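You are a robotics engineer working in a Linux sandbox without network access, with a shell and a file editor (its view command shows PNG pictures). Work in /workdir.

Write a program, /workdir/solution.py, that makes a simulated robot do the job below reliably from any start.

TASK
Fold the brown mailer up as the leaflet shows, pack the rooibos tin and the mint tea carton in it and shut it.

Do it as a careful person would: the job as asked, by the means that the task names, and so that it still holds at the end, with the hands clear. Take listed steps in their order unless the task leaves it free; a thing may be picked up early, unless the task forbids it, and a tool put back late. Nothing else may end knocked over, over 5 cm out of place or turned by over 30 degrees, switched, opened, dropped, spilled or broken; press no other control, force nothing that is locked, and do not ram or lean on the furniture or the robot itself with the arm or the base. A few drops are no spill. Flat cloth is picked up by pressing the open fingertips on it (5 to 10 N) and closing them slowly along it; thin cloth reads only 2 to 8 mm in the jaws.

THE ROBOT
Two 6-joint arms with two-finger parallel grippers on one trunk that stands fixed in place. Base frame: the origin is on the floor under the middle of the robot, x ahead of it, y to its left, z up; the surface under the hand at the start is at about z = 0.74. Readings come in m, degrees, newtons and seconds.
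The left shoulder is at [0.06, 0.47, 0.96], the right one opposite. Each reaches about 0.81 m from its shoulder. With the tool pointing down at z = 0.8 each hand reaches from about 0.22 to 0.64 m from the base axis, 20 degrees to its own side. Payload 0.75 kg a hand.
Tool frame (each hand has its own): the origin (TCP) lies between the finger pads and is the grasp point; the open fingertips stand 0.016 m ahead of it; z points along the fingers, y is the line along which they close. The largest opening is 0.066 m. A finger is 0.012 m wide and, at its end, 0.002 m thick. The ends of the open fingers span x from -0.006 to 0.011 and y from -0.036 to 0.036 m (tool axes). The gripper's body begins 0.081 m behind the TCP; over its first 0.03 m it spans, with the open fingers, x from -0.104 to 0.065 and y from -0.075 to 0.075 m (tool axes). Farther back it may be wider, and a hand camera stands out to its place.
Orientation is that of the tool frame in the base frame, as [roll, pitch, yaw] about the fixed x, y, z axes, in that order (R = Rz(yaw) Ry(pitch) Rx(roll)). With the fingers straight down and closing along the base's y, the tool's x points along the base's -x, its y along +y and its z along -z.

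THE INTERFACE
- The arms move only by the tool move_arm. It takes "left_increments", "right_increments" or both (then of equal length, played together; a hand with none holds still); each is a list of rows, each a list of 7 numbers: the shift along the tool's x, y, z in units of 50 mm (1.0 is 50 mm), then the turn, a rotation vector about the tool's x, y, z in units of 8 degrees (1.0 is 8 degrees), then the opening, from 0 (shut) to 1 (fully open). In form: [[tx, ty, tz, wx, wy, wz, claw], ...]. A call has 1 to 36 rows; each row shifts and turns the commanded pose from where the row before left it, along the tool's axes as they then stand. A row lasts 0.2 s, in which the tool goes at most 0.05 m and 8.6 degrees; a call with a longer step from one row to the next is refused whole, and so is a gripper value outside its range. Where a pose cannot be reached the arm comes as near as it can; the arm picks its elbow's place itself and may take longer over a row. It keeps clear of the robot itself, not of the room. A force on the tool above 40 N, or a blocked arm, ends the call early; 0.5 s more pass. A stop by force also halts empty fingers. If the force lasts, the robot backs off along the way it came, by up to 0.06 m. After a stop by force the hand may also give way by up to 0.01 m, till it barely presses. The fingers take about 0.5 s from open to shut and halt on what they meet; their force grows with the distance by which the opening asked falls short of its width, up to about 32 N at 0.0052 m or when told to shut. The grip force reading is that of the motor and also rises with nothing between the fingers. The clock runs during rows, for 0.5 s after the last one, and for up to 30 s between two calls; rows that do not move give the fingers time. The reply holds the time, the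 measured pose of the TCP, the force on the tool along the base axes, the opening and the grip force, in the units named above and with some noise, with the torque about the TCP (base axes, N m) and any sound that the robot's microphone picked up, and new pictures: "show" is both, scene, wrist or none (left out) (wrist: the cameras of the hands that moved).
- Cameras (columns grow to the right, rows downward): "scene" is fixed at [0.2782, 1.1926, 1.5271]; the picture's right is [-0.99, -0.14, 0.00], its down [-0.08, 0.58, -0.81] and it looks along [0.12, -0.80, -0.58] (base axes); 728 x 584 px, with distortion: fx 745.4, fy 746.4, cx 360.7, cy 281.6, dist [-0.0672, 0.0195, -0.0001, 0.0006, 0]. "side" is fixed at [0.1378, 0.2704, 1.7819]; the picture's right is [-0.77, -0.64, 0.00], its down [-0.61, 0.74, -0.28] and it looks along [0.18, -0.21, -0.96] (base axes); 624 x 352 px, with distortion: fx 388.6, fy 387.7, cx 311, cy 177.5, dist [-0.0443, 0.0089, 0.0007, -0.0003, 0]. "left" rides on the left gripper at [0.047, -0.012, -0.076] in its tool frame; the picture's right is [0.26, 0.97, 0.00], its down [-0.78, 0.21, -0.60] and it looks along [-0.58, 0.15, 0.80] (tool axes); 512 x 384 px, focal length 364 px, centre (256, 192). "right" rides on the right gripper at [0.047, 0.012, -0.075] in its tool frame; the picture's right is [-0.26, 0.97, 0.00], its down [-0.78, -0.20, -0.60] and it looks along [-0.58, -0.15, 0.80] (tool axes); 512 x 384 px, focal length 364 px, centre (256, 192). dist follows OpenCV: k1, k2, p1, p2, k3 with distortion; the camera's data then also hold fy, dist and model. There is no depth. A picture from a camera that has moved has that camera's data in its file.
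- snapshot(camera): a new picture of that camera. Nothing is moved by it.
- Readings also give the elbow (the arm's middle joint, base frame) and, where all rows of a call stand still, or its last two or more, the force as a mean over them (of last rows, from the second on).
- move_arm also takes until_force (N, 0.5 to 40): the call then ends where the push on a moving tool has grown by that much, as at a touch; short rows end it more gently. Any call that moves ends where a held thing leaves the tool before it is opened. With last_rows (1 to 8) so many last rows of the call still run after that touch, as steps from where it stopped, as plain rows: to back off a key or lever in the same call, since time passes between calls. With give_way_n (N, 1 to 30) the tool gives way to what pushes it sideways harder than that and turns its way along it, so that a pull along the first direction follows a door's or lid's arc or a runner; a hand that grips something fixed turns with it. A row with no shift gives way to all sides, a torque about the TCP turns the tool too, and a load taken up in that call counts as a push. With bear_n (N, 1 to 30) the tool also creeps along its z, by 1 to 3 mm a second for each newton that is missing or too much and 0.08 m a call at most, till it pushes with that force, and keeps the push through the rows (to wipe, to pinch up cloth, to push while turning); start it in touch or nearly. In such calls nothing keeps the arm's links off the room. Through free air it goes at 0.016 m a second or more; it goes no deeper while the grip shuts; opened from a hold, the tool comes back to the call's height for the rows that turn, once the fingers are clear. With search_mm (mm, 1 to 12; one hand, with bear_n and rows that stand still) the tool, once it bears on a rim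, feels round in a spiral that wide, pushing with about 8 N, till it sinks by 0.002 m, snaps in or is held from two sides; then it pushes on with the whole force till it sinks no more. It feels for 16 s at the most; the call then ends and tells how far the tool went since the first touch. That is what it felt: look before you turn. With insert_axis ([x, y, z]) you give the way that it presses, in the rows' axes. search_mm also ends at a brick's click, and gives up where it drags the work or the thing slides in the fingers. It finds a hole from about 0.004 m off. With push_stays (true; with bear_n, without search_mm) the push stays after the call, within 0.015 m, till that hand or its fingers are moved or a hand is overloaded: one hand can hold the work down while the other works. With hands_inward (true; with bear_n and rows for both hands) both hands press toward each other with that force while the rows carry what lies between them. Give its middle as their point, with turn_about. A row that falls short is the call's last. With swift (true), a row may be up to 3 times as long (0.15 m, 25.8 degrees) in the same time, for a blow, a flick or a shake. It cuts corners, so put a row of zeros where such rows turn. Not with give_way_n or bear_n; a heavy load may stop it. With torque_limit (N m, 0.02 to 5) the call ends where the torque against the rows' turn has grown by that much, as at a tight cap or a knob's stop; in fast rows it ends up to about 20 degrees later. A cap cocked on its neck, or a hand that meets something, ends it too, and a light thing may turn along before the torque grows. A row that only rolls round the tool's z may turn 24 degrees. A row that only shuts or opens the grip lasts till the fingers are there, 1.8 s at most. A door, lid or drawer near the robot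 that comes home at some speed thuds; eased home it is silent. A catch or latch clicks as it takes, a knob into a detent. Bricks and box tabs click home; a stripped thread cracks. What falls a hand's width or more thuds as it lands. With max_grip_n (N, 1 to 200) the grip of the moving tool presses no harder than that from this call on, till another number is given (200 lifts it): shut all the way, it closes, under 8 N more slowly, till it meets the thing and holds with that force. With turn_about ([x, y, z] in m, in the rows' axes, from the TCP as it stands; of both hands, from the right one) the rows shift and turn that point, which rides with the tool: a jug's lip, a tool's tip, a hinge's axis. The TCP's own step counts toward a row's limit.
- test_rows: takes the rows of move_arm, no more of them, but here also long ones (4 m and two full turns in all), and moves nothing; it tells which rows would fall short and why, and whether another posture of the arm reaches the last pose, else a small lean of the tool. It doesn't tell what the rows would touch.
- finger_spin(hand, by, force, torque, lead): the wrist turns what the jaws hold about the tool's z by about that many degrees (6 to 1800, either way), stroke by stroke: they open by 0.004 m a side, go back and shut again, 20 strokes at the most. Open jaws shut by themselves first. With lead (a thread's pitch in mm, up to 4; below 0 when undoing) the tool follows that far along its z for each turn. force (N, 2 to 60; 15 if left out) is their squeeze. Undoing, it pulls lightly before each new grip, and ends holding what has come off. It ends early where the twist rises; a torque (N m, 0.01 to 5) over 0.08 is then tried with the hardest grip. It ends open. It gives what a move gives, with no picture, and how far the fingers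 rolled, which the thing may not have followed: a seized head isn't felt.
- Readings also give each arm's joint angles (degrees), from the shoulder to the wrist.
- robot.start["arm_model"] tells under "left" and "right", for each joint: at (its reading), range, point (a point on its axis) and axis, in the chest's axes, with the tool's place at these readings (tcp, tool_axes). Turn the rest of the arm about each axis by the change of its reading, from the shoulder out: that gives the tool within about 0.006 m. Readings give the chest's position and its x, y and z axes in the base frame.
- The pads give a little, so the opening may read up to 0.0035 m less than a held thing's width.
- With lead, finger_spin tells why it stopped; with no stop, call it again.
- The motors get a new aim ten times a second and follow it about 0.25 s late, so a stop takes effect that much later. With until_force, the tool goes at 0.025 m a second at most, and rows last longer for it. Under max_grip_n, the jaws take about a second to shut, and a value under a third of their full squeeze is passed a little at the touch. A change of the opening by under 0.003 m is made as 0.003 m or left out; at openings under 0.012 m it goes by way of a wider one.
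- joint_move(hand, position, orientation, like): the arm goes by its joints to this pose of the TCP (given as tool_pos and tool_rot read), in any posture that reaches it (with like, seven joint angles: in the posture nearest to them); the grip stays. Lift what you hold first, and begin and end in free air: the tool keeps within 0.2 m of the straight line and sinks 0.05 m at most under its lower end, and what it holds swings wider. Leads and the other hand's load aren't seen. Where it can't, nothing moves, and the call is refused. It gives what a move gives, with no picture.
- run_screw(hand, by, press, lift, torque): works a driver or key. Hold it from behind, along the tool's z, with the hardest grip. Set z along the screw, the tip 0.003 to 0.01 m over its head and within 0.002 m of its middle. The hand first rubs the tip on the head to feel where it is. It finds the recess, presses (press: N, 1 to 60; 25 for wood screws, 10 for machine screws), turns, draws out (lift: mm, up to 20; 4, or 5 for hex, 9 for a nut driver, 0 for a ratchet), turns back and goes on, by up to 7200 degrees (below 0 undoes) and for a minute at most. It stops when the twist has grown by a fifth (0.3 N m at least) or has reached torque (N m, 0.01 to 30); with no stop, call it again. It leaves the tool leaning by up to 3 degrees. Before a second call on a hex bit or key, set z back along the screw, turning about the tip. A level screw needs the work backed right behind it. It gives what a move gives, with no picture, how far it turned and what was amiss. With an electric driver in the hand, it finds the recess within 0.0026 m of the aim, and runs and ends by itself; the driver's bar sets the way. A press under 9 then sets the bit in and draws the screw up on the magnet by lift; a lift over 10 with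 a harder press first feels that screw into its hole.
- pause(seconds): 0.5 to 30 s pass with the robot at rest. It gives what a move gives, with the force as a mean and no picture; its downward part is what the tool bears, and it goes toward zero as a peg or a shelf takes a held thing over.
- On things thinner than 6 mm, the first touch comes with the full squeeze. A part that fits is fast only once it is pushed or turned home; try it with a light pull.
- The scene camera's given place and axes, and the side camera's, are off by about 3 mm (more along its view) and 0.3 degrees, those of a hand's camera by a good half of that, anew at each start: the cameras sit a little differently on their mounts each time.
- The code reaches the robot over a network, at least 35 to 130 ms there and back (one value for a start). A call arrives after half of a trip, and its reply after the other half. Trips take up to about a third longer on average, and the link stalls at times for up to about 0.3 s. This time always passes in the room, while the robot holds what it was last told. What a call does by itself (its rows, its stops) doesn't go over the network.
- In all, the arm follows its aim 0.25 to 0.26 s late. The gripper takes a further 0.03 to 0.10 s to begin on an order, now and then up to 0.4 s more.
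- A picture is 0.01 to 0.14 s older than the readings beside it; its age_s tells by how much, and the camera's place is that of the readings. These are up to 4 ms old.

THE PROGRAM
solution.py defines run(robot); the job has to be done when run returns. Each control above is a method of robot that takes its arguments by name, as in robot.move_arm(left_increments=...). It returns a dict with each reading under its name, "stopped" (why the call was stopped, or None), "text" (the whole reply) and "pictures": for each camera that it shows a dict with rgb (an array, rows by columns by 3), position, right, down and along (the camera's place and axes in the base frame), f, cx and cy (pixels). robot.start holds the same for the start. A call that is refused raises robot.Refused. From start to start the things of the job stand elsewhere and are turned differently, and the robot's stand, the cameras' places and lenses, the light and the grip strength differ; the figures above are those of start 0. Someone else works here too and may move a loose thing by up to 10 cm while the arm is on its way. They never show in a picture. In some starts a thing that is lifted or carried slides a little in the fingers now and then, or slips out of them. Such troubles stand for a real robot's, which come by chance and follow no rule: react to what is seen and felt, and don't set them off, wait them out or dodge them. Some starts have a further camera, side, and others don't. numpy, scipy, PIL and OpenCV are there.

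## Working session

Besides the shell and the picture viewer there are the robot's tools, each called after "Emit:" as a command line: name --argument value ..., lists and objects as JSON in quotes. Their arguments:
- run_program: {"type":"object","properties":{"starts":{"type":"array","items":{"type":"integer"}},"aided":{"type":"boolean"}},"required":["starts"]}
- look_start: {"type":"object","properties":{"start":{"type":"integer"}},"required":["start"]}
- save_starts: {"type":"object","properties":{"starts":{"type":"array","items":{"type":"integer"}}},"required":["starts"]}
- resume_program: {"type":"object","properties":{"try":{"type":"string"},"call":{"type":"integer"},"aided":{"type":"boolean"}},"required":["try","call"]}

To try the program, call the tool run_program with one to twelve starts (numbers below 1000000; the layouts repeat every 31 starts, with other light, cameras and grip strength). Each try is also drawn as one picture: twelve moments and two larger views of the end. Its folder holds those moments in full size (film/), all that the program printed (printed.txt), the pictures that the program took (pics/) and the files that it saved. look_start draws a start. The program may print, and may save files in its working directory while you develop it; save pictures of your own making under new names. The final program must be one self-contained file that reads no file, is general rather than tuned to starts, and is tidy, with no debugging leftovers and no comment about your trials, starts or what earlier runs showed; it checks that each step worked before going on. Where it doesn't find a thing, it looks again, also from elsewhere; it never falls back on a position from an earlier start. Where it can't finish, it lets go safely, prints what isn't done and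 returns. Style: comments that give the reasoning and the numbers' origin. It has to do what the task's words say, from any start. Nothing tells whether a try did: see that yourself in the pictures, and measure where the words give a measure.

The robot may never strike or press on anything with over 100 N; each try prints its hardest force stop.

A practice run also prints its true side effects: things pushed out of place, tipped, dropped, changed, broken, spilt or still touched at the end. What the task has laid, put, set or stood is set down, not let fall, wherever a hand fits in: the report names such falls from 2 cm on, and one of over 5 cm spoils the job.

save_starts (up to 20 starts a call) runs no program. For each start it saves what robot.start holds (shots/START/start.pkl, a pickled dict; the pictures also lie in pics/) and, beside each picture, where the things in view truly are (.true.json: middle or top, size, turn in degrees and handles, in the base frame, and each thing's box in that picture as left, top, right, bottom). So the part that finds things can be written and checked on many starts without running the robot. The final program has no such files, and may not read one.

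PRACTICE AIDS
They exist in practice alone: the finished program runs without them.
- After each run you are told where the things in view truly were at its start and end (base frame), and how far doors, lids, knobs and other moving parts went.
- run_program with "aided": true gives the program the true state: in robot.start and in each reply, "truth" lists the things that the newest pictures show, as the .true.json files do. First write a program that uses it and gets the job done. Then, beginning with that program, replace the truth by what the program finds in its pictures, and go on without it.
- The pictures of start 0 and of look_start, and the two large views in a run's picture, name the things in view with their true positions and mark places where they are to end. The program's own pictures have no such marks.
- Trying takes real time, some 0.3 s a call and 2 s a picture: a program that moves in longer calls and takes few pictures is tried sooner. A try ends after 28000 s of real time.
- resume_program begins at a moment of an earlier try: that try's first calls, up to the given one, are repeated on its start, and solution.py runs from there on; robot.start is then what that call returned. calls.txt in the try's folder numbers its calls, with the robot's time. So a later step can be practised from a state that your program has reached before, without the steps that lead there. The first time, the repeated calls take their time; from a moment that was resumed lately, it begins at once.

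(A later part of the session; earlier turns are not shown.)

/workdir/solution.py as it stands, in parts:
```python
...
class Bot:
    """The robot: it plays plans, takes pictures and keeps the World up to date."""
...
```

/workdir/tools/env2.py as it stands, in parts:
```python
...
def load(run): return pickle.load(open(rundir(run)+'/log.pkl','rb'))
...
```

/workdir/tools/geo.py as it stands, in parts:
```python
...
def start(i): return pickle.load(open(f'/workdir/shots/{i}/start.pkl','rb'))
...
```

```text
truly, at the end (base frame, m): brown mailer middle [0.369, 0.005, 0.741], turned -89.0 degrees; rooibos tin middle [0.377, 0.042, 0.752], turned -179.0 degrees; brown mailer inside top [0.373, 0.005, 0.743], turned -89.0 degrees; mint tea carton middle [0.38, -0.032, 0.752], turned -179.0 degrees; brown mailer left wall top middle [0.367, 0.1, 0.805], turned to 81.8 degrees (shut 90.0, open 0.0); brown mailer right wall top middle [0.371, -0.09, 0.805], turned to 79.4 degrees (shut 90.0, open 0.0); brown mailer left outer wall middle [0.367, 0.104, 0.773], turned to 89.6 degrees (shut 90.0, open 0.0); brown mailer right outer wall middle [0.371, -0.093, 0.773], turned to 89.7 degrees (shut 90.0, open 0.0); brown mailer left back ear middle [0.398, 0.101, 0.771], turned to 89.5 degrees (shut 90.0, open 0.0); brown mailer left inner wall middle [0.367, 0.097, 0.774], turned to 97.5 degrees (shut 90.0, open 0.0); brown mailer left front ear middle [0.335, 0.1, 0.772], turned to 89.5 degrees (shut 90.0, open 0.0); brown mailer right inner wall middle [0.371, -0.086, 0.775], turned to 99.9 degrees (shut 90.0, open 0.0); brown mailer left lid wing middle [0.368, 0.089, 0.779], turned to 98.4 degrees (shut 90.0, open 0.0); brown mailer right back ear middle [0.402, -0.089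, 0.771], turned to 89.5 degrees (shut 90.0, open 0.0); brown mailer right lid wing middle [0.372, -0.078, 0.779], turned to 98.3 degrees (shut 90.0, open 0.0); brown mailer lid middle [0.369, 0.005, 0.802], turned to 91.5 degrees (shut 90.0, open 0.0)
truly, parts that move: brown mailer left outer wall turns from 90 (shut) to 0 (open) degrees: -0 at the start, -0 to 90.6 on the way, 89.6 at the end; brown mailer left front ear turns from 90 (shut) to 0 (open) degrees: -0 at the start, -44.2 to 172 on the way, 89.5 at the end; brown mailer left wall top turns from 90 (shut) to 0 (open) degrees: 0 at the start, -0.1 to 98 on the way, 81.8 at the end; brown mailer front wall turns from 90 (shut) to 0 (open) degrees: 0 at the start, 0 to 150.9 on the way, 89.3 at the end; brown mailer left inner wall turns from 90 (shut) to 0 (open) degrees: 0 at the start, 0 to 106.4 on the way, 97.5 at the end; brown mailer left back ear turns from 90 (shut) to 0 (open) degrees: 0 at the start, -24 to 172 on the way, 89.5 at the end; brown mailer back wall turns from 90 (shut) to 0 (open) degrees: -0 at the start, -0.1 to 146.5 on the way, 90.9 at the end; brown mailer right lid wing turns from 90 (shut) to 0 (open) degrees: 0 at the start, -0.2 to 172 on the way, 98.3 at the end
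done: the mailer is folded, packed and shut

start 159: the program ran to its end; ended at 872 s after 336 calls; force stops 0; side effects: none; picture: runs/097_start159/film.png
truly, at the start (base frame, m): brown mailer middle [0.312, -0.03, 0.741], turned -113.0 degrees; rooibos tin middle [0.482, 0.321, 0.749], turned -158.0 degrees; brown mailer inside top [0.316, -0.032, 0.743], turned -113.0 degrees; mint tea carton middle [0.253, -0.307, 0.749], turned -173.0 degrees; brown mailer right back ear middle [0.344, -0.174, 0.741], turned to 0.0 degrees (shut 90.0, open 0.0); brown mailer right outer wall middle [0.261, -0.149, 0.741], turned to -0.0 degrees (shut 90.0, open 0.0); brown mailer right wall top middle [0.247, -0.181, 0.741], turned to 0.0 degrees (shut 90.0, open 0.0); brown mailer right inner wall middle [0.234, -0.213, 0.741], turned to 0.0 degrees (shut 90.0, open 0.0); brown mailer back wall middle [0.393, -0.065, 0.741], turned to -0.0 degrees (shut 90.0, open 0.0); brown mailer right lid wing middle [0.429, -0.2, 0.741], turned to 0.0 degrees (shut 90.0, open 0.0); brown mailer right front ear middle [0.185, -0.106, 0.741], turned to -0.0 degrees (shut 90.0, open 0.0); brown mailer lid middle [0.473, -0.099, 0.741], turned to -0.0 degrees (shut 90.0, open 0.0); brown mailer left front ear middle [0.28, 0.114, 0.741], turned to -0.0 degrees (shut 90.0, open 0.0); brown mailer left wall top middle [0.377, 0.121, 0.741], turned to 0.0 degrees (shut 90.0, open 0.0); brown mailer left outer wall middle [0.364, 0.089, 0.741], turned to -0.0 degrees (shut 90.0, open 0.0); brown mailer left inner wall middle [0.391, 0.153, 0.741], turned to 0.0 degrees (shut 90.0, open 0.0)
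truly, at the end (base frame, m): brown mailer middle [0.379, 0.004, 0.741], turned -90.0 degrees; rooibos tin middle [0.39, 0.037, 0.752], turned 180.0 degrees; brown mailer inside top [0.383, 0.004, 0.743], turned -90.0 degrees; mint tea carton middle [0.386, -0.034, 0.752], turned 1.0 degrees; brown mailer left wall top middle [0.379, 0.099, 0.805], turned to 89.4 degrees (shut 90.0, open 0.0); brown mailer right wall top middle [0.379, -0.092, 0.805], turned to 88.4 degrees (shut 90.0, open 0.0); brown mailer left outer wall middle [0.379, 0.102, 0.773], turned to 89.6 degrees (shut 90.0, open 0.0); brown mailer right outer wall middle [0.379, -0.095, 0.773], turned to 89.6 degrees (shut 90.0, open 0.0); brown mailer left inner wall middle [0.379, 0.095, 0.774], turned to 90.0 degrees (shut 90.0, open 0.0); brown mailer left back ear middle [0.41, 0.099, 0.771], turned to 89.5 degrees (shut 90.0, open 0.0); brown mailer left front ear middle [0.348, 0.099, 0.772], turned to 89.5 degrees (shut 90.0, open 0.0); brown mailer right inner wall middle [0.379, -0.088, 0.774], turned to 90.9 degrees (shut 90.0, open 0.0); brown mailer right back ear middle [0.41, -0.092, 0.771], turned to 89.5 degrees (shut 90.0, open 0.0); brown mailer left lid wing middle [0.38, 0.087, 0.779], turned to 98.0 degrees (shut 90.0, open 0.0); brown mailer right lid wing middle [0.38, -0.08, 0.779], turned to 98.1 degrees (shut 90.0, open 0.0); brown mailer lid middle [0.38, 0.004, 0.802], turned to 91.5 degrees (shut 90.0, open 0.0)
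truly, parts that move: brown mailer right back ear turns from 90 (shut) to 0 (open) degrees: 0 at the start, -13.1 to 172 on the way, 89.5 at the end; brown mailer right outer wall turns from 90 (shut) to 0 (open) degrees: -0 at the start, -0.1 to 90.9 on the way, 89.6 at the end; brown mailer right wall top turns from 90 (shut) to 0 (open) degrees: 0 at the start, -1.4 to 97.3 on the way, 88.4 at the end; brown mailer right inner wall turns from 90 (shut) to 0 (open) degrees: 0 at the start, 0 to 109.6 on the way, 90.9 at the end; brown mailer back wall turns from 90 (shut) to 0 (open) degrees: -0 at the start, -0.1 to 147.1 on the way, 90.9 at the end; brown mailer right lid wing turns from 90 (shut) to 0 (open) degrees: 0 at the start, -0.3 to 172 on the way, 98.1 at the end; brown mailer right front ear turns from 90 (shut) to 0 (open) degrees: -0 at the start, -32.3 to 172 on the way, 89.5 at the end; brown mailer lid turns from 90 (shut) to 0 (open) degrees: -0 at the start, -4.8 to 91.5 on the way, 91.5 at the end
done: the mailer is folded, packed and shut
```

View /workdir/runs/097_start151/film.png

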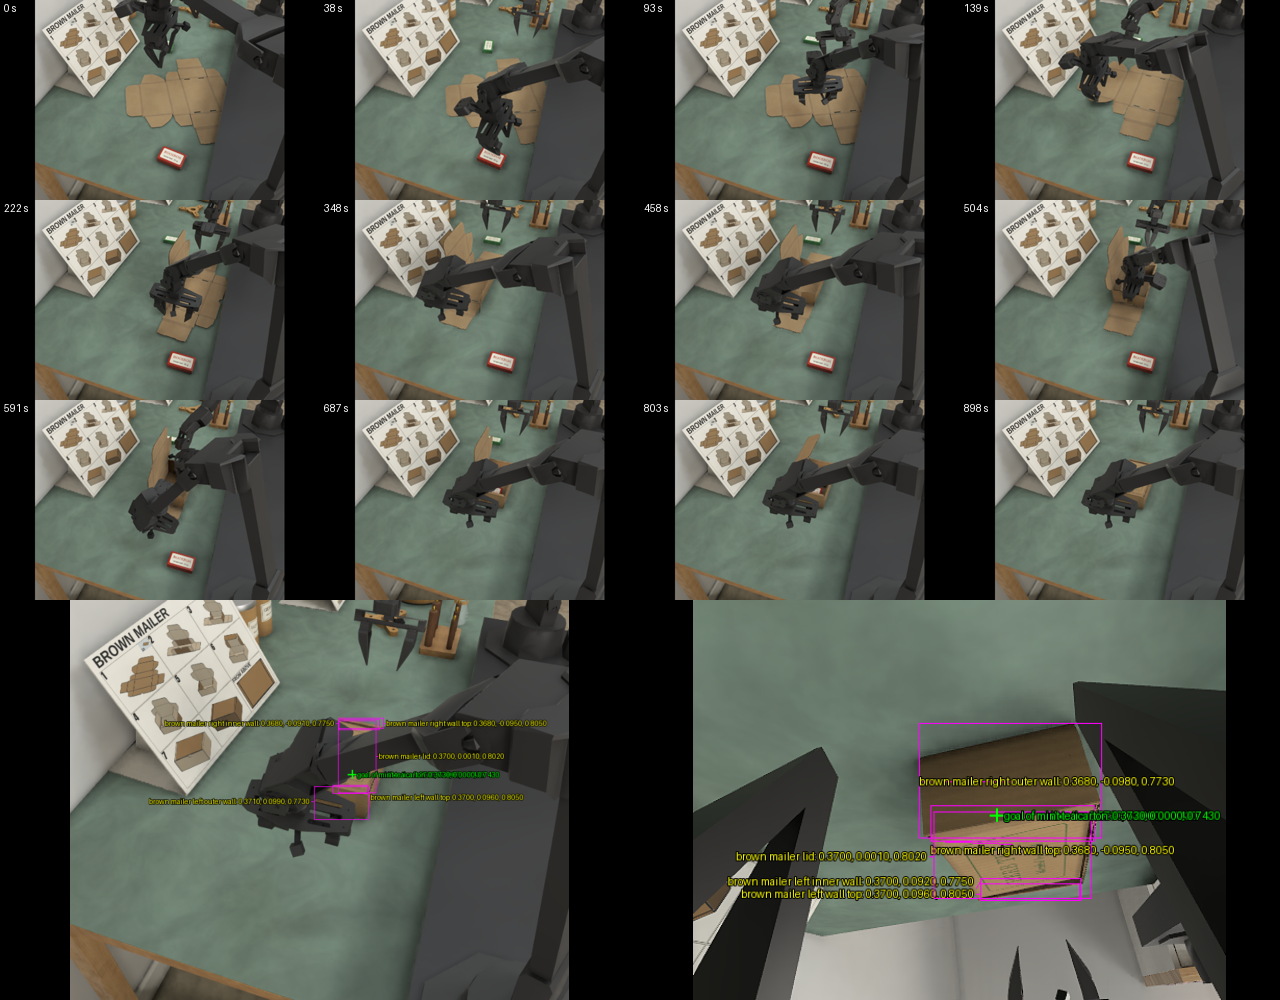

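```bash
cd /workdir; ls runs/097_start151 runs/097_start151/film; for d in runs/09[367]_start*; do echo -n "$d $(ls $d/pics | grep -c side.png); "; done; echo; ls runs/097_start151/pics | tail -8
```

```text
runs/097_start151:
calls.txt
film
film.png
pics
printed.txt
solution.py

runs/097_start151/film:
00_0s.png
01_38s.png
02_93s.png
03_139s.png
04_222s.png
05_348s.png
06_458s.png
07_504s.png
08_591s.png
09_687s.png
10_803s.png
11_898s.png
runs/093_start124 3; runs/093_start125 3; runs/093_start126 3; runs/093_start127 3; runs/093_start128 4; runs/093_start129 3; runs/093_start130 3; runs/093_start131 3; runs/093_start132 3; runs/093_start133 3; runs/093_start134 3; runs/093_start135 3; runs/096_start136 3; runs/096_start137 3; runs/096_start138 3; runs/096_start139 3; runs/096_start140 3; runs/096_start141 3; runs/096_start142 3; runs/096_start143 3; runs/096_start144 3; runs/096_start145 3; runs/096_start146 4; runs/096_start147 3; runs/097_start148 4; runs/097_start149 3; runs/097_start150 3; runs/097_start151 3; runs/097_start152 3; runs/097_start153 3; runs/097_start154 3; runs/097_start155 3; runs/097_start156 3; runs/097_start157 3; runs/097_start158 3; runs/097_start159 3; 
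358_scene.json
358_scene.png
371_left.json
371_left.png
372_right.json
372_right.png
373_scene.json
373_scene.png
```

```bash
cd /workdir && cat > tools/proof.py <<'E'
"""python3 tools/proof.py RUNPREFIX: per try, the last look into the tray and the last hand picture."""
import sys, glob, json, os
import numpy as np
from PIL import Image, ImageDraw
runs = sorted(glob.glob(f'runs/{sys.argv[1]}_start*'))
W, H = 256, 192
sheet = Image.new('RGB', (W * 6, H * ((len(runs) + 2) // 3)))
for i, d in enumerate(runs):
    best = None
    for j in sorted(glob.glob(d + '/pics/*_left.json') + glob.glob(d + '/pics/*_right.json')):
        c = json.load(open(j)); c = c.get('camera', c)
        p = c.get('position')
        if p and abs(p[1]) < 0.1 and 0.93 < p[2] < 1.03 and int(os.path.basename(j)[:3]) > 150:
            best = j
    last = sorted(glob.glob(d + '/pics/*_left.png'))[-1]
    for k, f in enumerate((best and best[:-5] + '.png', last)):
        if f:
            im = Image.open(f).convert('RGB').resize((W, H))
            ImageDraw.Draw(im).text((3, 3), d[-3:] + ' ' + os.path.basename(f)[:-4], fill='yellow')
            sheet.paste(im, ((i % 3) * 2 * W + k * W, (i // 3) * H))
sheet.save('tmp/v.png')
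E
head -c 400 runs/097_start151/pics/371_left.json; python3 tools/proof.py 097
```

```text
{"position": [0.3584, 0.3273, 0.9048], "right": [0.9656, 0.239, -0.1026], "down": [0.2049, -0.4561, 0.866], "along": [0.1603, -0.8572, -0.4893], "f": 364.4, "cx": 256.0, "cy": 192.0, "age_s": 0.134}
```

View /workdir/tmp/v.png

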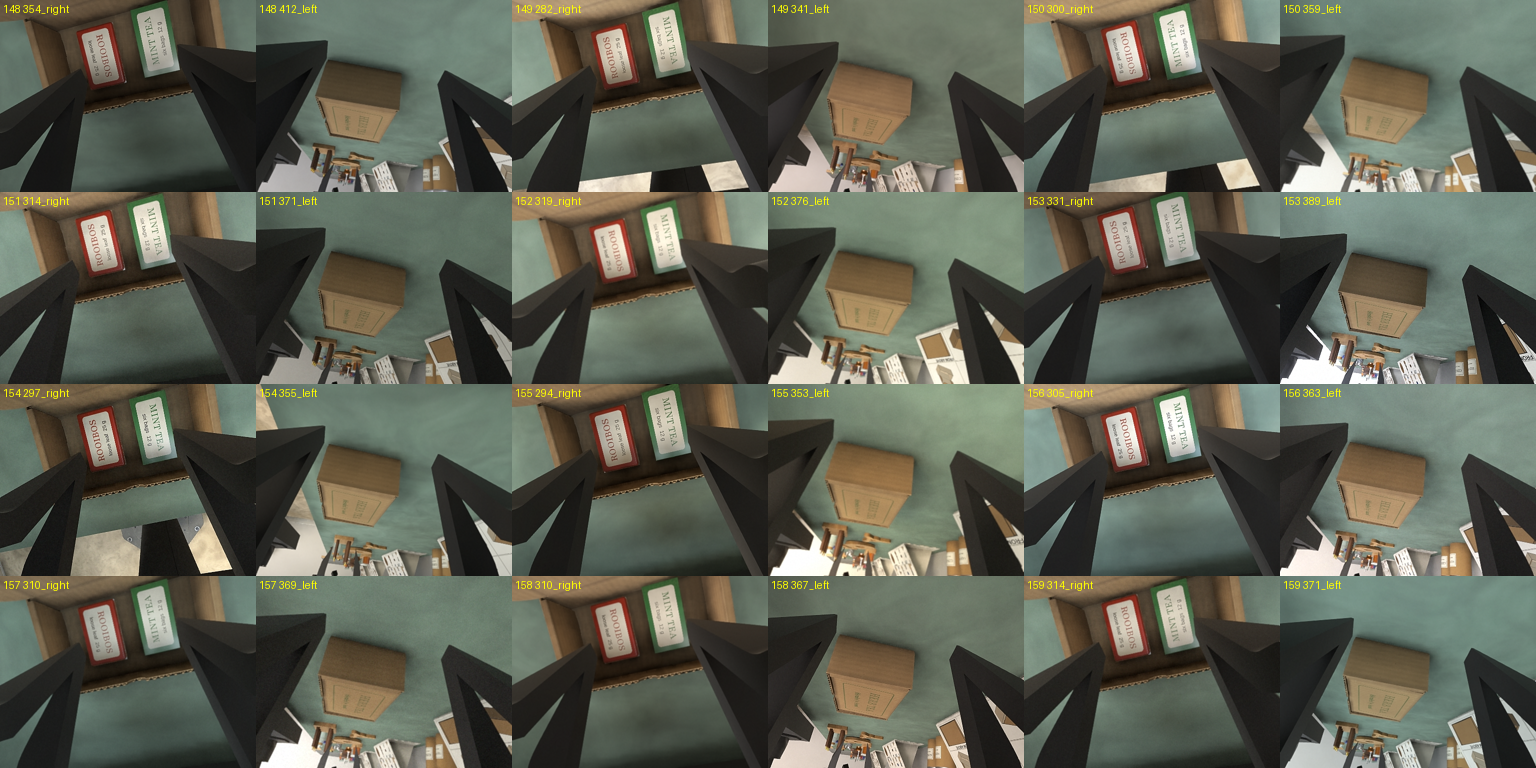

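```bash
cd /workdir && cat tools/build.py; tail -40 dev/hook.py; grep -n "fixed_cameras\|'scene'\|'side'" src/*.py
```

```text
# build.py [final] [resume=RUN:CALL] [spy=func:rows,...] [until=text] [extra=file]
import sys,glob,pickle,base64
A=dict((a.split('=',1)+[''])[:2] for a in sys.argv[1:])
src=''.join(open(f).read() for f in sorted(glob.glob('/workdir/src/[1-8]_*.py')))
if 'final' not in A:
    st=arm=None
    if 'resume' in A:
        run,n=A['resume'].split(':'); R=sorted(glob.glob(f'/workdir/runs/{run}*'))[0]
        st=base64.b64encode([l for l in pickle.load(open(R+'/log.pkl','rb')) if l['n']==int(n)][0]['state']).decode()
        arm=pickle.load(open(f"/workdir/shots/{int(R.split('start')[1].split('_')[0])%31}/start.pkl",'rb'))['arm_model']
    spy={k:int(v) for k,v in (x.split(':') for x in A.get('spy','').split(',') if x)}
    if 'tries' in A: src=src.replace('            for _ in range(5):\n                if not done():','            for _ in range(%s):\n                if not done():'%A['tries'])
    if 'extra' in A: src+='\n'+open(A['extra']).read()
    src+=open('/workdir/dev/hook.py').read()+f"STATE={st!r}\nARM={arm!r}\nSPY={spy!r}\nUNTIL={A.get('until')!r}\n"
compile(src,'solution.py','exec'); open('/workdir/solution.py','w').write(src)
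    before=(s.x.copy(),s.P.copy()); t=time.process_time(); ok=_wlook(s,views,hinges,rounds,guesses); m,A={},{}
    for l in DEV['log'][-len(views):]: a,b,_=_truth(l['r']); m=a or m; A.update(b)
    p=s.x[s.MAILER]*[1e3,1e3,57.3]
    if ok and 'survey' in _tag() and s.mismatch(views,s.x)<.03 and len(DEV['log'])<21: pass
    else: print(f"  look {'ok' if ok else 'FAILED'} {'+'.join(v.name[:2] for v in views)} mis {s.mismatch(views,s.x):.2f} {time.process_time()-t:.0f}s box(%.0f %.0f %.0f)"%tuple(p)+(' err(%.0f %.0f %.0f)'%tuple(p-m[:3]) if m else ''),*[f'{_short(h)}={s.angle(h):.0f}'+(f'/{A[h]:.0f}' if h in A else '') for h in HINGES if h in hinges or abs(s.angle(h)-A.get(h,s.angle(h)))>5])
    if DEV['log']: DEV['log'][-1].setdefault('looks',[]).append(dict(clear=np.packbits(s.clear),before=before,after=s.x.copy(),hinges=list(hinges),rounds=rounds,guesses=guesses,ok=ok,views=[(v.name,v.q,v.width,v.n) for v in views],tints=dict(DEV['bot'].tints)))
    return ok
World.look=_look
_view0=Bot.view
def _view(s,name,picture): v=_view0(s,name,picture); v.n=DEV['n']; return v
Bot.view=_view
_HAND=('commanded','q','force','way','opening')
def _state(b): return dict(n=DEV['n'],what=DEV['what'],x=b.world.x.copy(),P=b.world.P.copy(),maps=(b.world.bare,b.world.clear),bot={k:v for k,v in b.__dict__.items() if k not in ('robot','world','hands','left','right','views','things')},hands=[{k:getattr(h,k) for k in _HAND} for h in b.hands],things=[{k:(v.side if k=='hand' and v else v) for k,v in t.__dict__.items() if k!='bot'} for t in b.things])
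_attempt0=attempt
def attempt(bot,step,expected):
    print(f"== {DEV['what']} from #{DEV['n']} t={max([l['r'].get('clock',0) for l in DEV['log'][-6:]]+[0]):.0f}")
    if DEV['log']: DEV['log'][-1]['state']=zlib.compress(pickle.dumps(_state(bot)))
    _attempt0(bot,step,expected); sys.stdout.flush()
_stages0=stages
def stages(bot):
    DEV['bot']=bot; skip=None
    if STATE:
        S=pickle.loads(zlib.decompress(base64.b64decode(STATE))); DEV['n']=S['n']; skip=S['what']; bot.world.x,bot.world.P=S['x'],S['P']; bot.__dict__.update(S['bot']); bot.world.bare,bot.world.clear=S.get('maps') or (S['bot']['bare'],S['bot']['clear'])
        for h,d in zip(bot.hands,S['hands']): h.__dict__.update(d)
        for t,d in zip(bot.things,S['things']): t.__dict__.update(d); t.hand=d['hand'] and bot.hands[SIDES.index(d['hand'])]
    for stage in _stages0(bot):
        if skip and stage[0]!=skip: continue
        skip=None; DEV['what']=stage[0]
        if UNTIL and UNTIL in stage[0]:
            if DEV['log']: DEV['log'][-1]['state']=zlib.compress(pickle.dumps(_state(bot)))
            print(f"== stop before {stage[0]} at #{DEV['n']}"); return
        yield stage
_run0=run
def run(robot):
    old=sys.stdout; sys.stdout=open('out.txt','w'); t=time.time()
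    if STATE: robot.start.setdefault('arm_model',ARM); robot.start.setdefault('pictures',{})
    try: _run0(robot)
    except Exception as e: print('EXC',repr(e)[:200],[f'{f.name}:{f.lineno}' for f in traceback.extract_tb(e.__traceback__)][1:8])
    finally:
        print('real',time.strftime('%H:%M:%S',time.gmtime(t)),round(time.time()-t)); pickle.dump(DEV['log'],open('log.pkl','wb')); sys.stdout.close(); sys.stdout=old
src/4_sight.py:134:    CAMERAS = {'left': slice(6, 12), 'right': slice(18, 24), 'scene': slice(24, 30), 'side': slice(30, 36)}
src/5_motion.py:178:        self.fixed_cameras = [name for name in robot.start['pictures'] if name not in SIDES]
src/5_motion.py:263:    def look(self, *outcomes, cameras=('left', 'right', 'scene')):
src/6_fold.py:402:    hand.bot.look(side_angles(hand, *STOOD), cameras=[hand.side, 'scene'])
src/7_pack.py:53:            self.pose = self.sight(bot.snap([*bot.fixed_cameras, *SIDES]))
src/8_job.py:27:            fixed = bot.snap(bot.fixed_cameras)
```

```bash
cd /workdir && sed -n 1,430p src/4_sight.py
```

```text
# ---------------------------------------------------------------------------------------------------
# Sight
# ---------------------------------------------------------------------------------------------------

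# Length and width of the two things to pack, and their common height, measured in pictures of them.
GOODS = {'rooibos tin': (0.080, 0.050), 'mint tea carton': (0.086, 0.046)}
GOODS_HEIGHT = 0.018
# The hand cameras' places on the tools, from the robot's description.
MOUNTS = {side: pose([0.0471, -0.0124 * sign(side), -0.0752],
                     frame([-0.5768, 0.1528 * sign(side), 0.8025], x=np.array([0.256 * sign(side), 0.9667, 0])))
          for side in SIDES}
# Three edges of the open +y finger that its camera sees, and three points that bound the finger's root.
FINGER_EDGES = np.array([[(-1.7, 33, 16.4), (7.8, 33, 16.4)], [(-1.7, 33, 16.4), (-18.2, 37.5, -30)],
                         [(7.8, 36.3, 16.4), (17.4, 55.6, -30)]]) / 1e3
FINGER_ROOT = np.array([(23, 38, -55), (-27, 40, -55), (23, 66, -55)]) / 1e3
# Maps of the table have cells of 5 mm and cover all that the arms can reach.
CELL, MAP_CORNER = 0.005, np.array([-0.15, -0.75])
MAP = np.stack(np.meshgrid(np.arange(220), np.arange(300), indexing='ij'), -1) * CELL + MAP_CORNER


def cells(points):
    return tuple(np.clip(np.round((points[:, :2] - MAP_CORNER) / CELL), 0, np.subtract(MAP.shape[:2], 1)).astype(int).T)


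def lens(picture, points):
    """Pixels (as array indices) of points given in the camera's own frame."""
    z = np.maximum(points[..., 2], 1e-3)
    x, y = points[..., 0] / z, points[..., 1] / z
    if 'dist' in picture:
        k1, k2, p1, p2, k3 = picture['dist']
        r = np.minimum(x * x + y * y, 2)
        gain = 1 + k1 * r + k2 * r ** 2 + k3 * r ** 3
        x, y = (x * gain + 2 * p1 * x * y + p2 * (r + 2 * x * x), y * gain + p1 * (r + 2 * y * y) + 2 * p2 * x * y)
    return np.stack([x * picture['f'] + picture['cx'], y * picture.get('fy', picture['f']) + picture['cy']], -1) - 0.5


def sample(image, pixels):
    return map_coordinates(image, [pixels[..., 1], pixels[..., 0]], order=1, cval=np.nan)


def paint(image, corners):
    cv2.fillPoly(image, [np.int32(corners * 8)], 1, cv2.LINE_8, 3)


def paint_blank(image, T, scale=1.0):
    """Draw the flat blank on a map of the table."""
    for outline in OUTLINES.values():
        paint(image, (apply(T, outline * scale)[:, :2] - MAP_CORNER)[:, ::-1] / CELL)


def goods_corners(name):
    length, width = GOODS[name]
    return (np.array(list(np.ndindex(2, 2, 2))) - [0.5, 0.5, 0]) * [length, width, GOODS_HEIGHT]


def patches(mask):
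    """The convex hulls of a mask's patches, the largest last."""
    mask = cv2.morphologyEx(np.uint8(mask), cv2.MORPH_CLOSE, np.ones((5, 5), np.uint8))
    outlines = sorted(cv2.findContours(mask, cv2.RETR_EXTERNAL, cv2.CHAIN_APPROX_SIMPLE)[0], key=cv2.contourArea)
    return [np.float32(cv2.convexHull(outline)) for outline in outlines if cv2.contourArea(outline) > 15]


def normals_of(tangents):
    return np.c_[tangents[:, 1], -tangents[:, 0]] / (np.linalg.norm(tangents, axis=1)[:, None] + 1e-12)


class View:
    """A picture, the readings it was taken at, and what each of its pixels shows.

    Colours are log(red / green) and log(blue / green) less those of the green table, which takes out
    both shade and the camera's cast. The card then lies near (0.3, -0.17), the tin near (0.8, -0.05),
    the carton near (-0.35, -0.37) and their pale labels near (0.16, 0.05).
    """

    def __init__(self, name, picture, tints, q=None, width=None):
        self.name, self.picture, self.q, self.width = name, picture, q, width
        logs = np.log(cv2.GaussianBlur(picture['rgb'].astype(np.float32), (0, 0), 0.7) + 4)
        self.light, self.red = logs[..., 1], logs[..., 0] - logs[..., 1]
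        colour = cv2.GaussianBlur(np.dstack([self.red, logs[..., 2] - logs[..., 1]]), (0, 0), 1.0)
        r, b = colour.transpose(2, 0, 1)
        greenish = (abs(r + 0.17) < 0.15) & (abs(r + b + 0.29) < 0.11) & (self.light > np.log(70))
        if name not in tints and greenish.mean() > 0.03:
            tints[name] = np.median(colour[greenish], 0)
        r, b = (colour - tints.get(name, (-0.14, -0.12))).transpose(2, 0, 1)
        self.card = (r > 0.19) & (r < 0.6) & (b < -0.08) & (b > -0.6) & (self.light > np.log(30))
        self.table = (abs(r) < 0.085) & (abs(b) < 0.07) & (self.light > np.log(40))
        self.goods = {'rooibos tin': (r > 0.4) & (b > -0.22 * r), 'mint tea carton': (r < -0.12) & (b < -0.13)}
        self.pale = (abs(r - 0.17) < 0.09) & (abs(b - 0.06) < 0.1) & (self.light > np.log(110))
        self.fingers = self.find_fingers()
        self.votes = np.float32(self.card * 1.0 - self.table) * ~self.fingers
        self.small = cv2.resize(self.votes, None, fx=1 / 4, fy=1 / 4, interpolation=cv2.INTER_AREA)

    def find_fingers(self):
        """Where a hand camera's own fingers are, with a margin of 8 pixels."""
        mask = np.zeros(self.light.shape, np.uint8)
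        if self.name in SIDES:
            finger = np.vstack([FINGER_EDGES.reshape(-1, 3), FINGER_ROOT]) - (OPEN - self.width) / 2 * Y
            for k in (1, -1):
                hull = cv2.convexHull(np.int32(lens(self.picture, apply(inv(MOUNTS[self.name]), finger * [1, k, 1]))))
                cv2.fillPoly(mask, [hull], 1)
                cv2.polylines(mask, [hull], True, 1, 16)
        return mask > 0

    def find_edges(self, pixels, normals, reach):
        """How far along each normal an evenly lit face of card ends, and whether it does within reach."""
        d = np.arange(-reach - 4, reach + 2.1, 0.5)
        line = pixels[:, None] + d[None, :, None] * normals[:, None]
        aside = 1.5 * normals_of(normals)[:, None]
        light, red, card = ((sample(image, line - aside) + sample(image, line) + sample(image, line + aside)) / 3
                            for image in (self.light, self.red, np.float32(self.card)))
        i = np.arange(8, len(d) - 4)
        even = np.exp(-((light[:, i - 8] - light[:, i - 4]) / 0.12) ** 2)
        contrast = abs(light[:, i - 2] - light[:, i + 2]) + 2 * np.maximum(red[:, i - 2] - red[:, i + 2], 0)
        strength = np.nan_to_num(contrast * card[:, i - 6] * even)
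        slope = np.nan_to_num(np.hypot(light[:, i - 1] - light[:, i + 1], red[:, i - 1] - red[:, i + 1]))
        peak = np.zeros(slope.shape, bool)
        peak[:, 1:-1] = (slope[:, 1:-1] >= slope[:, :-2]) & (slope[:, 1:-1] > slope[:, 2:])
        row = np.arange(len(pixels))
        best = (np.minimum(strength, 0.4) * peak * np.exp(-0.5 * (d[i] / reach) ** 2)).argmax(1)
        found = peak[row, best] & (strength[row, best] > 0.09)
        best = np.clip(best, 1, len(i) - 2)
        a, b, c = (slope[row, best + k] for k in (-1, 0, 1))
        return d[i][best] + 0.25 * np.clip((a - c) / (a - 2 * b + c - 1e-9), -2, 2), found


class World:
    """A Kalman filter over the arms' joint offsets, the cameras' mounts, and the mailer's pose and hinges.

    The hands lie some degrees from where they are read. Nearly all of that is a constant offset of each
    joint, which views of the blank from a few postures fix to within a millimetre at the fingertips.
    """
    OFFSETS = {'left': slice(0, 6), 'right': slice(12, 18)}
    CAMERAS = {'left': slice(6, 12), 'right': slice(18, 24), 'scene': slice(24, 30), 'side': slice(30, 36)}
    MAILER, ANGLES, SIZE = slice(36, 39), slice(39, 55), 55

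    def __init__(self, start):
        self.chain = {side: Chain(start['arm_model'][side], start['chest position']) for side in SIDES}
        # The first doubts are the errors that the robot's description gives.
        arm = [*np.radians([1.5, 1.5, 1.5, 3, 3, 3]), 0.0012, 0.0012, 0.002, 0.003, 0.003, 0.003]
        fixed = [0.003, 0.003, 0.006, 0.006, 0.006, 0.006]
        self.x = np.zeros(self.SIZE)
        self.P = np.diag(np.square(arm * 2 + fixed * 2 + [0.1, 0.1, 0.5] + [1e-4] * len(HINGES)))
        # Maps of where bare table has been seen, and of where either that or the flat blank has.
        self.bare, self.clear = np.zeros((2, *MAP.shape[:2]), bool)

    def mailer(self, x=None):
        x, y, yaw = (self.x if x is None else x)[self.MAILER]
        return on_table(x, y, np.degrees(yaw))

    def panels(self, x=None):
        x = self.x if x is None else x
        mailer = self.mailer(x)
        return {name: mailer @ T for name, T in fold(x[self.ANGLES]).items()}

    def slot(self, hinge):
        return self.ANGLES.start + HINGES.index(hinge)

    def angle(self, hinge):
        return np.degrees(self.x[self.slot(hinge)])

    def reset(self, i, value, doubt):
        self.P[i, :] = self.P[:, i] = 0
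        self.x[i], self.P[i, i] = value, doubt ** 2

    def expect(self, angles, doubt=5):
        for hinge, angle in angles.items():
            self.reset(self.slot(hinge), np.radians(angle), np.radians(doubt))

    def expect_mailer(self, T, doubt):
        """Set the mailer's pose; it turns by about 7 radians for each metre that it is shifted by mishap."""
        values = *T[:2, 3], np.arctan2(T[1, 0], T[0, 0])
        for i, value, scale in zip(range(self.MAILER.start, self.MAILER.stop), values, (1, 1, 7)):
            self.reset(i, value, doubt * scale)

    def camera(self, view, x=None):
        x = self.x if x is None else x
        if view.name in SIDES:
            T = self.chain[view.name].fk(view.q + x[self.OFFSETS[view.name]]) @ MOUNTS[view.name]
        else:
            T = pose(view.picture['position'], frame(view.picture['along'], x=np.array(view.picture['right'])))
        return nudged(T, x[self.CAMERAS[view.name]])

    # Coarse fit: the model's silhouette against the pixels of card and of table, at a quarter of the size.

    def silhouettes(self, views, x):
        panels = self.panels(x)
        for view in views:
            mask, to_camera = np.zeros(view.small.shape, np.uint8), inv(self.camera(view, x))
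            for name, T in panels.items():
                points = apply(to_camera @ T, OUTLINES[name])
                if points[:, 2].max() > 0.02:
                    points[:, 2] = np.maximum(points[:, 2], 0.02)
                    paint(mask, (lens(view.picture, points) + 0.5) / 4 - 0.5)
            yield view, mask

    def over_clear_table(self, view, x):
        f, cx, cy = (view.picture[key] / 4 for key in ('f', 'cx', 'cy'))
        from_map = [(0, CELL, MAP_CORNER[0]), (CELL, 0, MAP_CORNER[1]), (0, 0, TABLE), (0, 0, 1)]
        to_view = [(f, 0, cx - 0.5), (0, f, cy - 0.5), (0, 0, 1)] @ inv(self.camera(view, x))[:3] @ from_map
        inner = cv2.erode(np.uint8(self.clear), np.ones((5, 5), np.uint8))
        return cv2.warpPerspective(inner, to_view, view.small.shape[::-1], flags=cv2.INTER_NEAREST) > 0

    def cover(self, views, x):
        return sum((mask * view.small).sum() for view, mask in self.silhouettes(views, x))

    def mismatch(self, views, x):
        """The share of the model that lies on bare table, plus that of a band round it that shows card.

        The floor and wooden things are as brown as card, so the band counts only over the clear table.
        """
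        counts = np.zeros(4)
        for view, mask in self.silhouettes(views, x):
            core = cv2.erode(mask, np.ones((3, 3), np.uint8)) > 0
            band = cv2.dilate(mask, np.ones((11, 11), np.uint8)) > cv2.dilate(mask, np.ones((3, 3), np.uint8))
            band &= self.over_clear_table(view, x)
            counts += [(view.small[core] < -0.5).sum(), (view.small[core] > 0.5).sum(),
                       (view.small[band] > 0.5).sum(), (view.small[band] < -0.5).sum()]
        if counts[1] < 100:
            return 1.0
        return counts[0] / counts[:2].sum() + counts[2] / max(counts[2:].sum(), 1)

    def search(self, views, x, rounds=8, n=100):
        """Cross-entropy search for the best cover, along those doubts that move the outline visibly."""
        root = np.linalg.cholesky(self.P + 1e-14 * np.eye(self.SIZE))
        J = np.vstack([self.jacobian(view, x, *self.edges(view, x, hide=False)) for view in views]) @ root
        if not len(J):
            return x
        _, pixels, directions = np.linalg.svd(J / np.sqrt(len(J)), full_matrices=False)
        basis = root @ directions[:max(1, (pixels > 1.5).sum())].T
        score = lambda y: self.cover(views, x + basis @ y) - 8 * y @ y
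        rng, mean, spread = np.random.default_rng(0), np.zeros(basis.shape[1]), 1.5 * np.eye(basis.shape[1])
        best = mean
        for _ in range(rounds):
            top = np.array(sorted(rng.multivariate_normal(mean, spread, n), key=score)[-n // 8:])
            move = top.mean(0) - mean
            spread = 0.35 * spread + 0.65 * np.atleast_2d(np.cov(top.T, bias=True)) + 0.3 * np.outer(move, move)
            mean = mean + move
            best = max(best, top[-1], mean, key=score)
        return x + basis @ best

    def scan(self, views, x, hinges):
        """Try each hinge over its whole range; it leaves its expected angle only for a clearly better cover."""
        x = x.copy()
        for hinge in hinges:
            i = self.slot(hinge)

            def score(angle):
                x[i] = angle
                return self.cover(views, x) - 25 * min(abs(angle - self.x[i]) / np.radians(15), 1)
            x[i] = max([self.x[i], *np.radians(np.arange(-40 * ('ear' in hinge), 121, 4))], key=score)
        return x

    # Fine fit: the model's edges against the edges in the pictures.

    def edges(self, view, x, hide=True):
        """The edge points that the view should show: place, panel, pixel and outward normal in the picture."""
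        camera, panels = self.camera(view, x), self.panels(x)
        to_camera, eye = inv(camera), camera[:3, 3]
        owner, hinge = EDGES[:, :2].T.astype(int)
        poses = np.array(list(panels.values()))[owner]
        points, along, out = (np.einsum('nij,nj->ni', poses[:, :3, :3], EDGES[:, i:i + 3]) for i in (2, 5, 8))
        points += poses[:, :3, 3]
        facing = (poses[:, :3, 2] * (eye - points)).sum(1) / np.linalg.norm(eye - points, axis=1)
        points += poses[:, :3, 2] * (np.sign(facing) * THICK / 2)[:, None]
        local = apply(to_camera, points)
        pixels = lens(view.picture, local)
        # A face seen at under 10 degrees is too thin, and a crease shows only from 35 degrees on.
        shown = ((local[:, 2] > 0.03) & (pixels > 4).all(1) & (pixels < np.subtract(view.light.shape[::-1], 5)).all(1)
                 & (abs(facing) > 0.17) & ((hinge < 0) | (abs(x[self.ANGLES][hinge]) > 0.6)))
        shown[shown] &= ~view.fingers[tuple(pixels[shown, ::-1].astype(int).T)]
        if hide:
            shown[shown] &= first_hit(panels, eye, points[shown], owner[shown]) > 1 - 0.0015 / local[shown, 2]
        points, pixels = points[shown], pixels[shown]
        along, out = (lens(view.picture, apply(to_camera, points + 1e-4 * v[shown])) - pixels for v in (along, out))
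        normals = normals_of(along)
        return points, owner[shown], pixels, normals * np.sign((out * normals).sum(1))[:, None]

    def jacobian(self, view, x, points, owner, pixels, normals):
        """By how many pixels each edge point moves along its normal for a change of each unknown."""
        camera, J = self.camera(view, x), np.zeros((len(points), self.SIZE))
        local = apply(inv(camera), points)
        gain = np.stack([((lens(view.picture, local + 1e-6 * e) - pixels) * normals).sum(1) / 1e-6
                         for e in np.eye(3)], 1) @ camera[:3, :3].T
        about = lambda axis, point: (np.cross(axis, points - point) * gain).sum(1)
        J[:, self.CAMERAS[view.name]] = -np.column_stack(
            [gain @ camera[:3, :3], *(about(axis, camera[:3, 3]) for axis in camera[:3, :3].T)])
        if view.name in SIDES:
            _, joints, axes = self.chain[view.name].place(view.q + x[self.OFFSETS[view.name]])
            J[:, self.OFFSETS[view.name]] = -np.column_stack(list(map(about, axes, joints)))
        J[:, self.MAILER] = np.c_[gain[:, :2], about(Z, self.mailer(x)[:3, 3])]
        panels = self.panels(x)
        for i, hinge in enumerate(HINGES):
            T, (_, point, axis, _) = panels[hinge], PANELS[hinge]
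            J[:, self.slot(hinge)] = about(T[:3, :3] @ axis, apply(T, point)) * CARRIES[owner, i]
        return J

    def refine(self, views, start, prior):
        """Iterated robust Kalman update. Returns how many edge points fit, the state and its covariance.

        Each picture gets a pose error of its own (0.4 mm, 0.07 degrees), so that none is trusted too far.
        """
        n, extra = self.SIZE, np.zeros(6 * len(views))
        z, z0 = np.r_[start, extra], np.r_[prior, extra]
        known = np.diag(np.r_[np.zeros(n), np.tile([0.0004] * 3 + [0.0012] * 3, len(views)) ** -2.0])
        known[:n, :n] = np.linalg.inv(self.P)
        for reach in (12, 7, 4, 3):
            rows, errors = [], []
            for i, view in enumerate(views):
                points, owner, pixels, normals = self.edges(view, z[:n])
                J = np.zeros((len(points), len(z)))
                J[:, :n] = self.jacobian(view, z[:n], points, owner, pixels, normals)
                J[:, n + 6 * i:n + 6 * i + 6] = J[:, self.CAMERAS[view.name]]
                error, found = view.find_edges(pixels + normals * (J[:, n:] @ z[n:])[:, None], normals, reach)
                rows.append(J[found])
                errors.append(error[found])
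            J, error, change, scale = np.vstack(rows), np.concatenate(errors), np.zeros(len(z)), reach / 3.5
            for _ in range(10):
                weight = (1 + ((error - J @ change) / scale) ** 2) ** -2 / max(scale, 1.2) ** 2
                information = known + J.T @ (J * weight[:, None])
                change = np.linalg.solve(information, J.T @ (weight * error) - known @ (z - z0))
            z += change
        return (abs(error - J @ change) < 1.3).sum(), z[:n], np.linalg.inv(information)[:n, :n]

    def look(self, views, hinges=(), rounds=8, guesses=()):
        """Fit the state to the views, if it can be made to match them.

        The hinges named may be anywhere. Each guess is another set of angles that they are likely to have.
        """
        starts, fits = [self.scan(views, self.x, hinges)], []
        starts.append(self.scan(views, self.search(views, starts[0], rounds), hinges))
        for guess in guesses:
            starts.append(starts[1].copy())
            starts[-1][[self.slot(hinge) for hinge in guess]] = np.radians(list(guess.values()))
        for start in starts:
            prior = self.x.copy()
            for hinge in hinges:
                prior[self.slot(hinge)] = start[self.slot(hinge)]
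            count, x, P = self.refine(views, start, prior)
            fits.append((count * (1 - 3 * self.mismatch(views, x)), x, P))
        merit, x, P = max(fits, key=lambda fit: fit[0])
        good = bool(merit > 20 and self.mismatch(views, x) < 0.1)
        if good:
            self.x, self.P = x, P
        return good

    def fit_mount(self, view):
        """The fingers' edges are fixed to the tool, so they show how its camera sits on it."""
        lines = FINGER_EDGES - (OPEN - view.width) / 2 * Y
        lines = np.concatenate([lines, lines * [1, -1, 1]])
        along = np.repeat(lines[:, 1] - lines[:, 0], 8, 0)
        points = np.repeat(lines[:, 0], 8, 0) + np.tile(np.linspace(0.15, 0.8, 8), 6)[:, None] * along
        inside = np.repeat([[0.001, 0.041, -0.005], [0.001, -0.041, -0.005]], 24, 0)
        project = lambda mount, p: lens(view.picture, apply(inv(nudged(MOUNTS[view.name], mount)), p))
        i, grey, change = self.CAMERAS[view.name], np.exp(view.light), np.zeros(self.SIZE)
        for reach in (14, 5):
            mount = (self.x + change)[i]
            pixels = project(mount, points)
            normals = normals_of(project(mount, points + 1e-3 * along) - pixels)
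            normals *= np.sign(((pixels - project(mount, inside)) * normals).sum(1))[:, None]
            d = np.arange(-reach, reach, 0.25)
            grey_at = lambda k: sample(grey, pixels[:, None] + (d + k)[None, :, None] * normals[:, None])
            rise = np.nan_to_num(grey_at(0.7) - grey_at(-0.7)) * (grey_at(-3) < 90)  # the fingers are dark
            found = rise.max(1) > 8
            J = np.zeros((found.sum(), self.SIZE))
            J[:, i] = np.stack([((project(mount + 1e-6 * e, points) - pixels) * normals).sum(1) / 1e-6
                                for e in np.eye(6)], 1)[found]
            error, weight = d[rise.argmax(1)][found] + J @ change, np.ones(len(J))
            for _ in range(6):
                P = np.linalg.inv(np.linalg.inv(self.P) + J.T @ (J * weight[:, None]) / 4)
                change = P @ (J.T @ (weight * error)) / 4
                weight = (1 + ((error - J @ change) / 1.5) ** 2) ** -2
        self.x, self.P = self.x + change, P

    # Searches over the whole table.

    def plan(self, view, image):
        """An image of the view's size, laid out as a map of the table."""
        local = apply(inv(self.camera(view)), np.dstack([MAP, np.full(MAP.shape[:2], TABLE + THICK / 2)]))
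        pixels = np.float32(np.where(local[..., 2:] > 0.03, lens(view.picture, local), -9))
        return cv2.remap(np.float32(image), pixels[..., 0], pixels[..., 1], cv2.INTER_LINEAR)

    def map_table(self, views):
        blank = np.zeros(MAP.shape[:2], np.uint8)
        paint_blank(blank, self.mailer())
        for view in views:
            self.bare |= self.plan(view, view.table) > 0.5
        self.clear = cv2.morphologyEx(blank | self.bare, cv2.MORPH_CLOSE, np.ones((5, 5), np.uint8)) > 0

    def find_blank(self, views):
        """Match the flat blank's outline, with a rim of table 30 mm wide, at every place and turn."""
        seen, matches = np.float32(sum(self.plan(view, view.votes) for view in views).clip(-1, 1)), []
        for yaw in range(-90, 91, 3):
            shape = np.zeros((131, 131), np.uint8)
            paint_blank(shape, on_table(*MAP[65, 65], yaw))
            template = np.float32(2.0 * shape - cv2.dilate(shape, np.ones((13, 13), np.uint8)))
            _, match, _, (j, i) = cv2.minMaxLoc(cv2.matchTemplate(seen, template, cv2.TM_CCORR))
            matches.append((match, *MAP[i + 65, j + 65], yaw))
        self.expect_mailer(on_table(*max(matches)[1:]), 0.012)

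    def find_goods(self, view, name, floor=TABLE):
        """The best fit of a thing lying at that height to patches of its colour: (overlap, pose).

        The colour shows as a rim round a pale label, and glare may wash parts of it out. So all sets of the
        largest patches are tried, each with the label that it partly encloses. A perfect overlap is 1.
        """
        camera, (height, width) = self.camera(view), view.light.shape
        border = np.float32([(0, 0), (width - 1, 0), (width - 1, height - 1), (0, height - 1)])
        rims, labels = patches(view.goods[name])[-4:], patches(view.pale)
        lying = lambda v: pose([v[0] / 1e3, v[1] / 1e3, floor], turn(Z, v[2]))
        best, to_camera, corners = (0.0, None), inv(camera), goods_corners(name)
        for group in (group for n in range(1, 5) for group in combinations(rims, n)):
            hull = cv2.convexHull(np.vstack(group))
            enclosed = [part for part in labels if cv2.intersectConvexConvex(part, hull)[0] > cv2.contourArea(part) / 4]
            hull = cv2.convexHull(np.vstack([hull, *enclosed]))

            def misfit(v):
                outline = cv2.convexHull(np.float32(lens(view.picture, apply(to_camera @ lying(v), corners))))
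                both = cv2.intersectConvexConvex(outline, hull)[0]
                return -both / (cv2.intersectConvexConvex(outline, border)[0] + cv2.contourArea(hull) - both)
            centre = (hull[:, 0].mean(0) - [view.picture['cx'], view.picture['cy']]) / view.picture['f']
            ray = camera[:3, :3] @ [*centre, 1]
            place = camera[:3, 3] + ray * (floor + GOODS_HEIGHT / 2 - camera[2, 3]) / ray[2]
            if cv2.contourArea(hull) < 40 or ray[2] > -0.1 or not (0.1 < place[0] < 0.75 and abs(place[1]) < 0.7):
                continue
            for guess in sorted(([*place[:2] * 1e3, yaw] for yaw in range(0, 180, 15)), key=misfit)[:2]:
                simplex = np.vstack([guess, guess + np.diag([10, 10, 12])])
                fit = minimize(misfit, guess, method='Nelder-Mead', options={'initial_simplex': simplex, 'xatol': 0.2})
                best = max(best, (-fit.fun, lying(fit.x)), key=lambda b: b[0])
        return best
```

```bash
cd /workdir && cat > dev/noside.py <<'E'

_init0 = Bot.__init__
def _init(s, robot):
    robot.start['pictures'].pop('side', None)
    _init0(s, robot)
    assert s.fixed_cameras == ['scene']
Bot.__init__ = _init
E
python3 tools/build.py extra=dev/noside.py
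```

```text
(no output)
```

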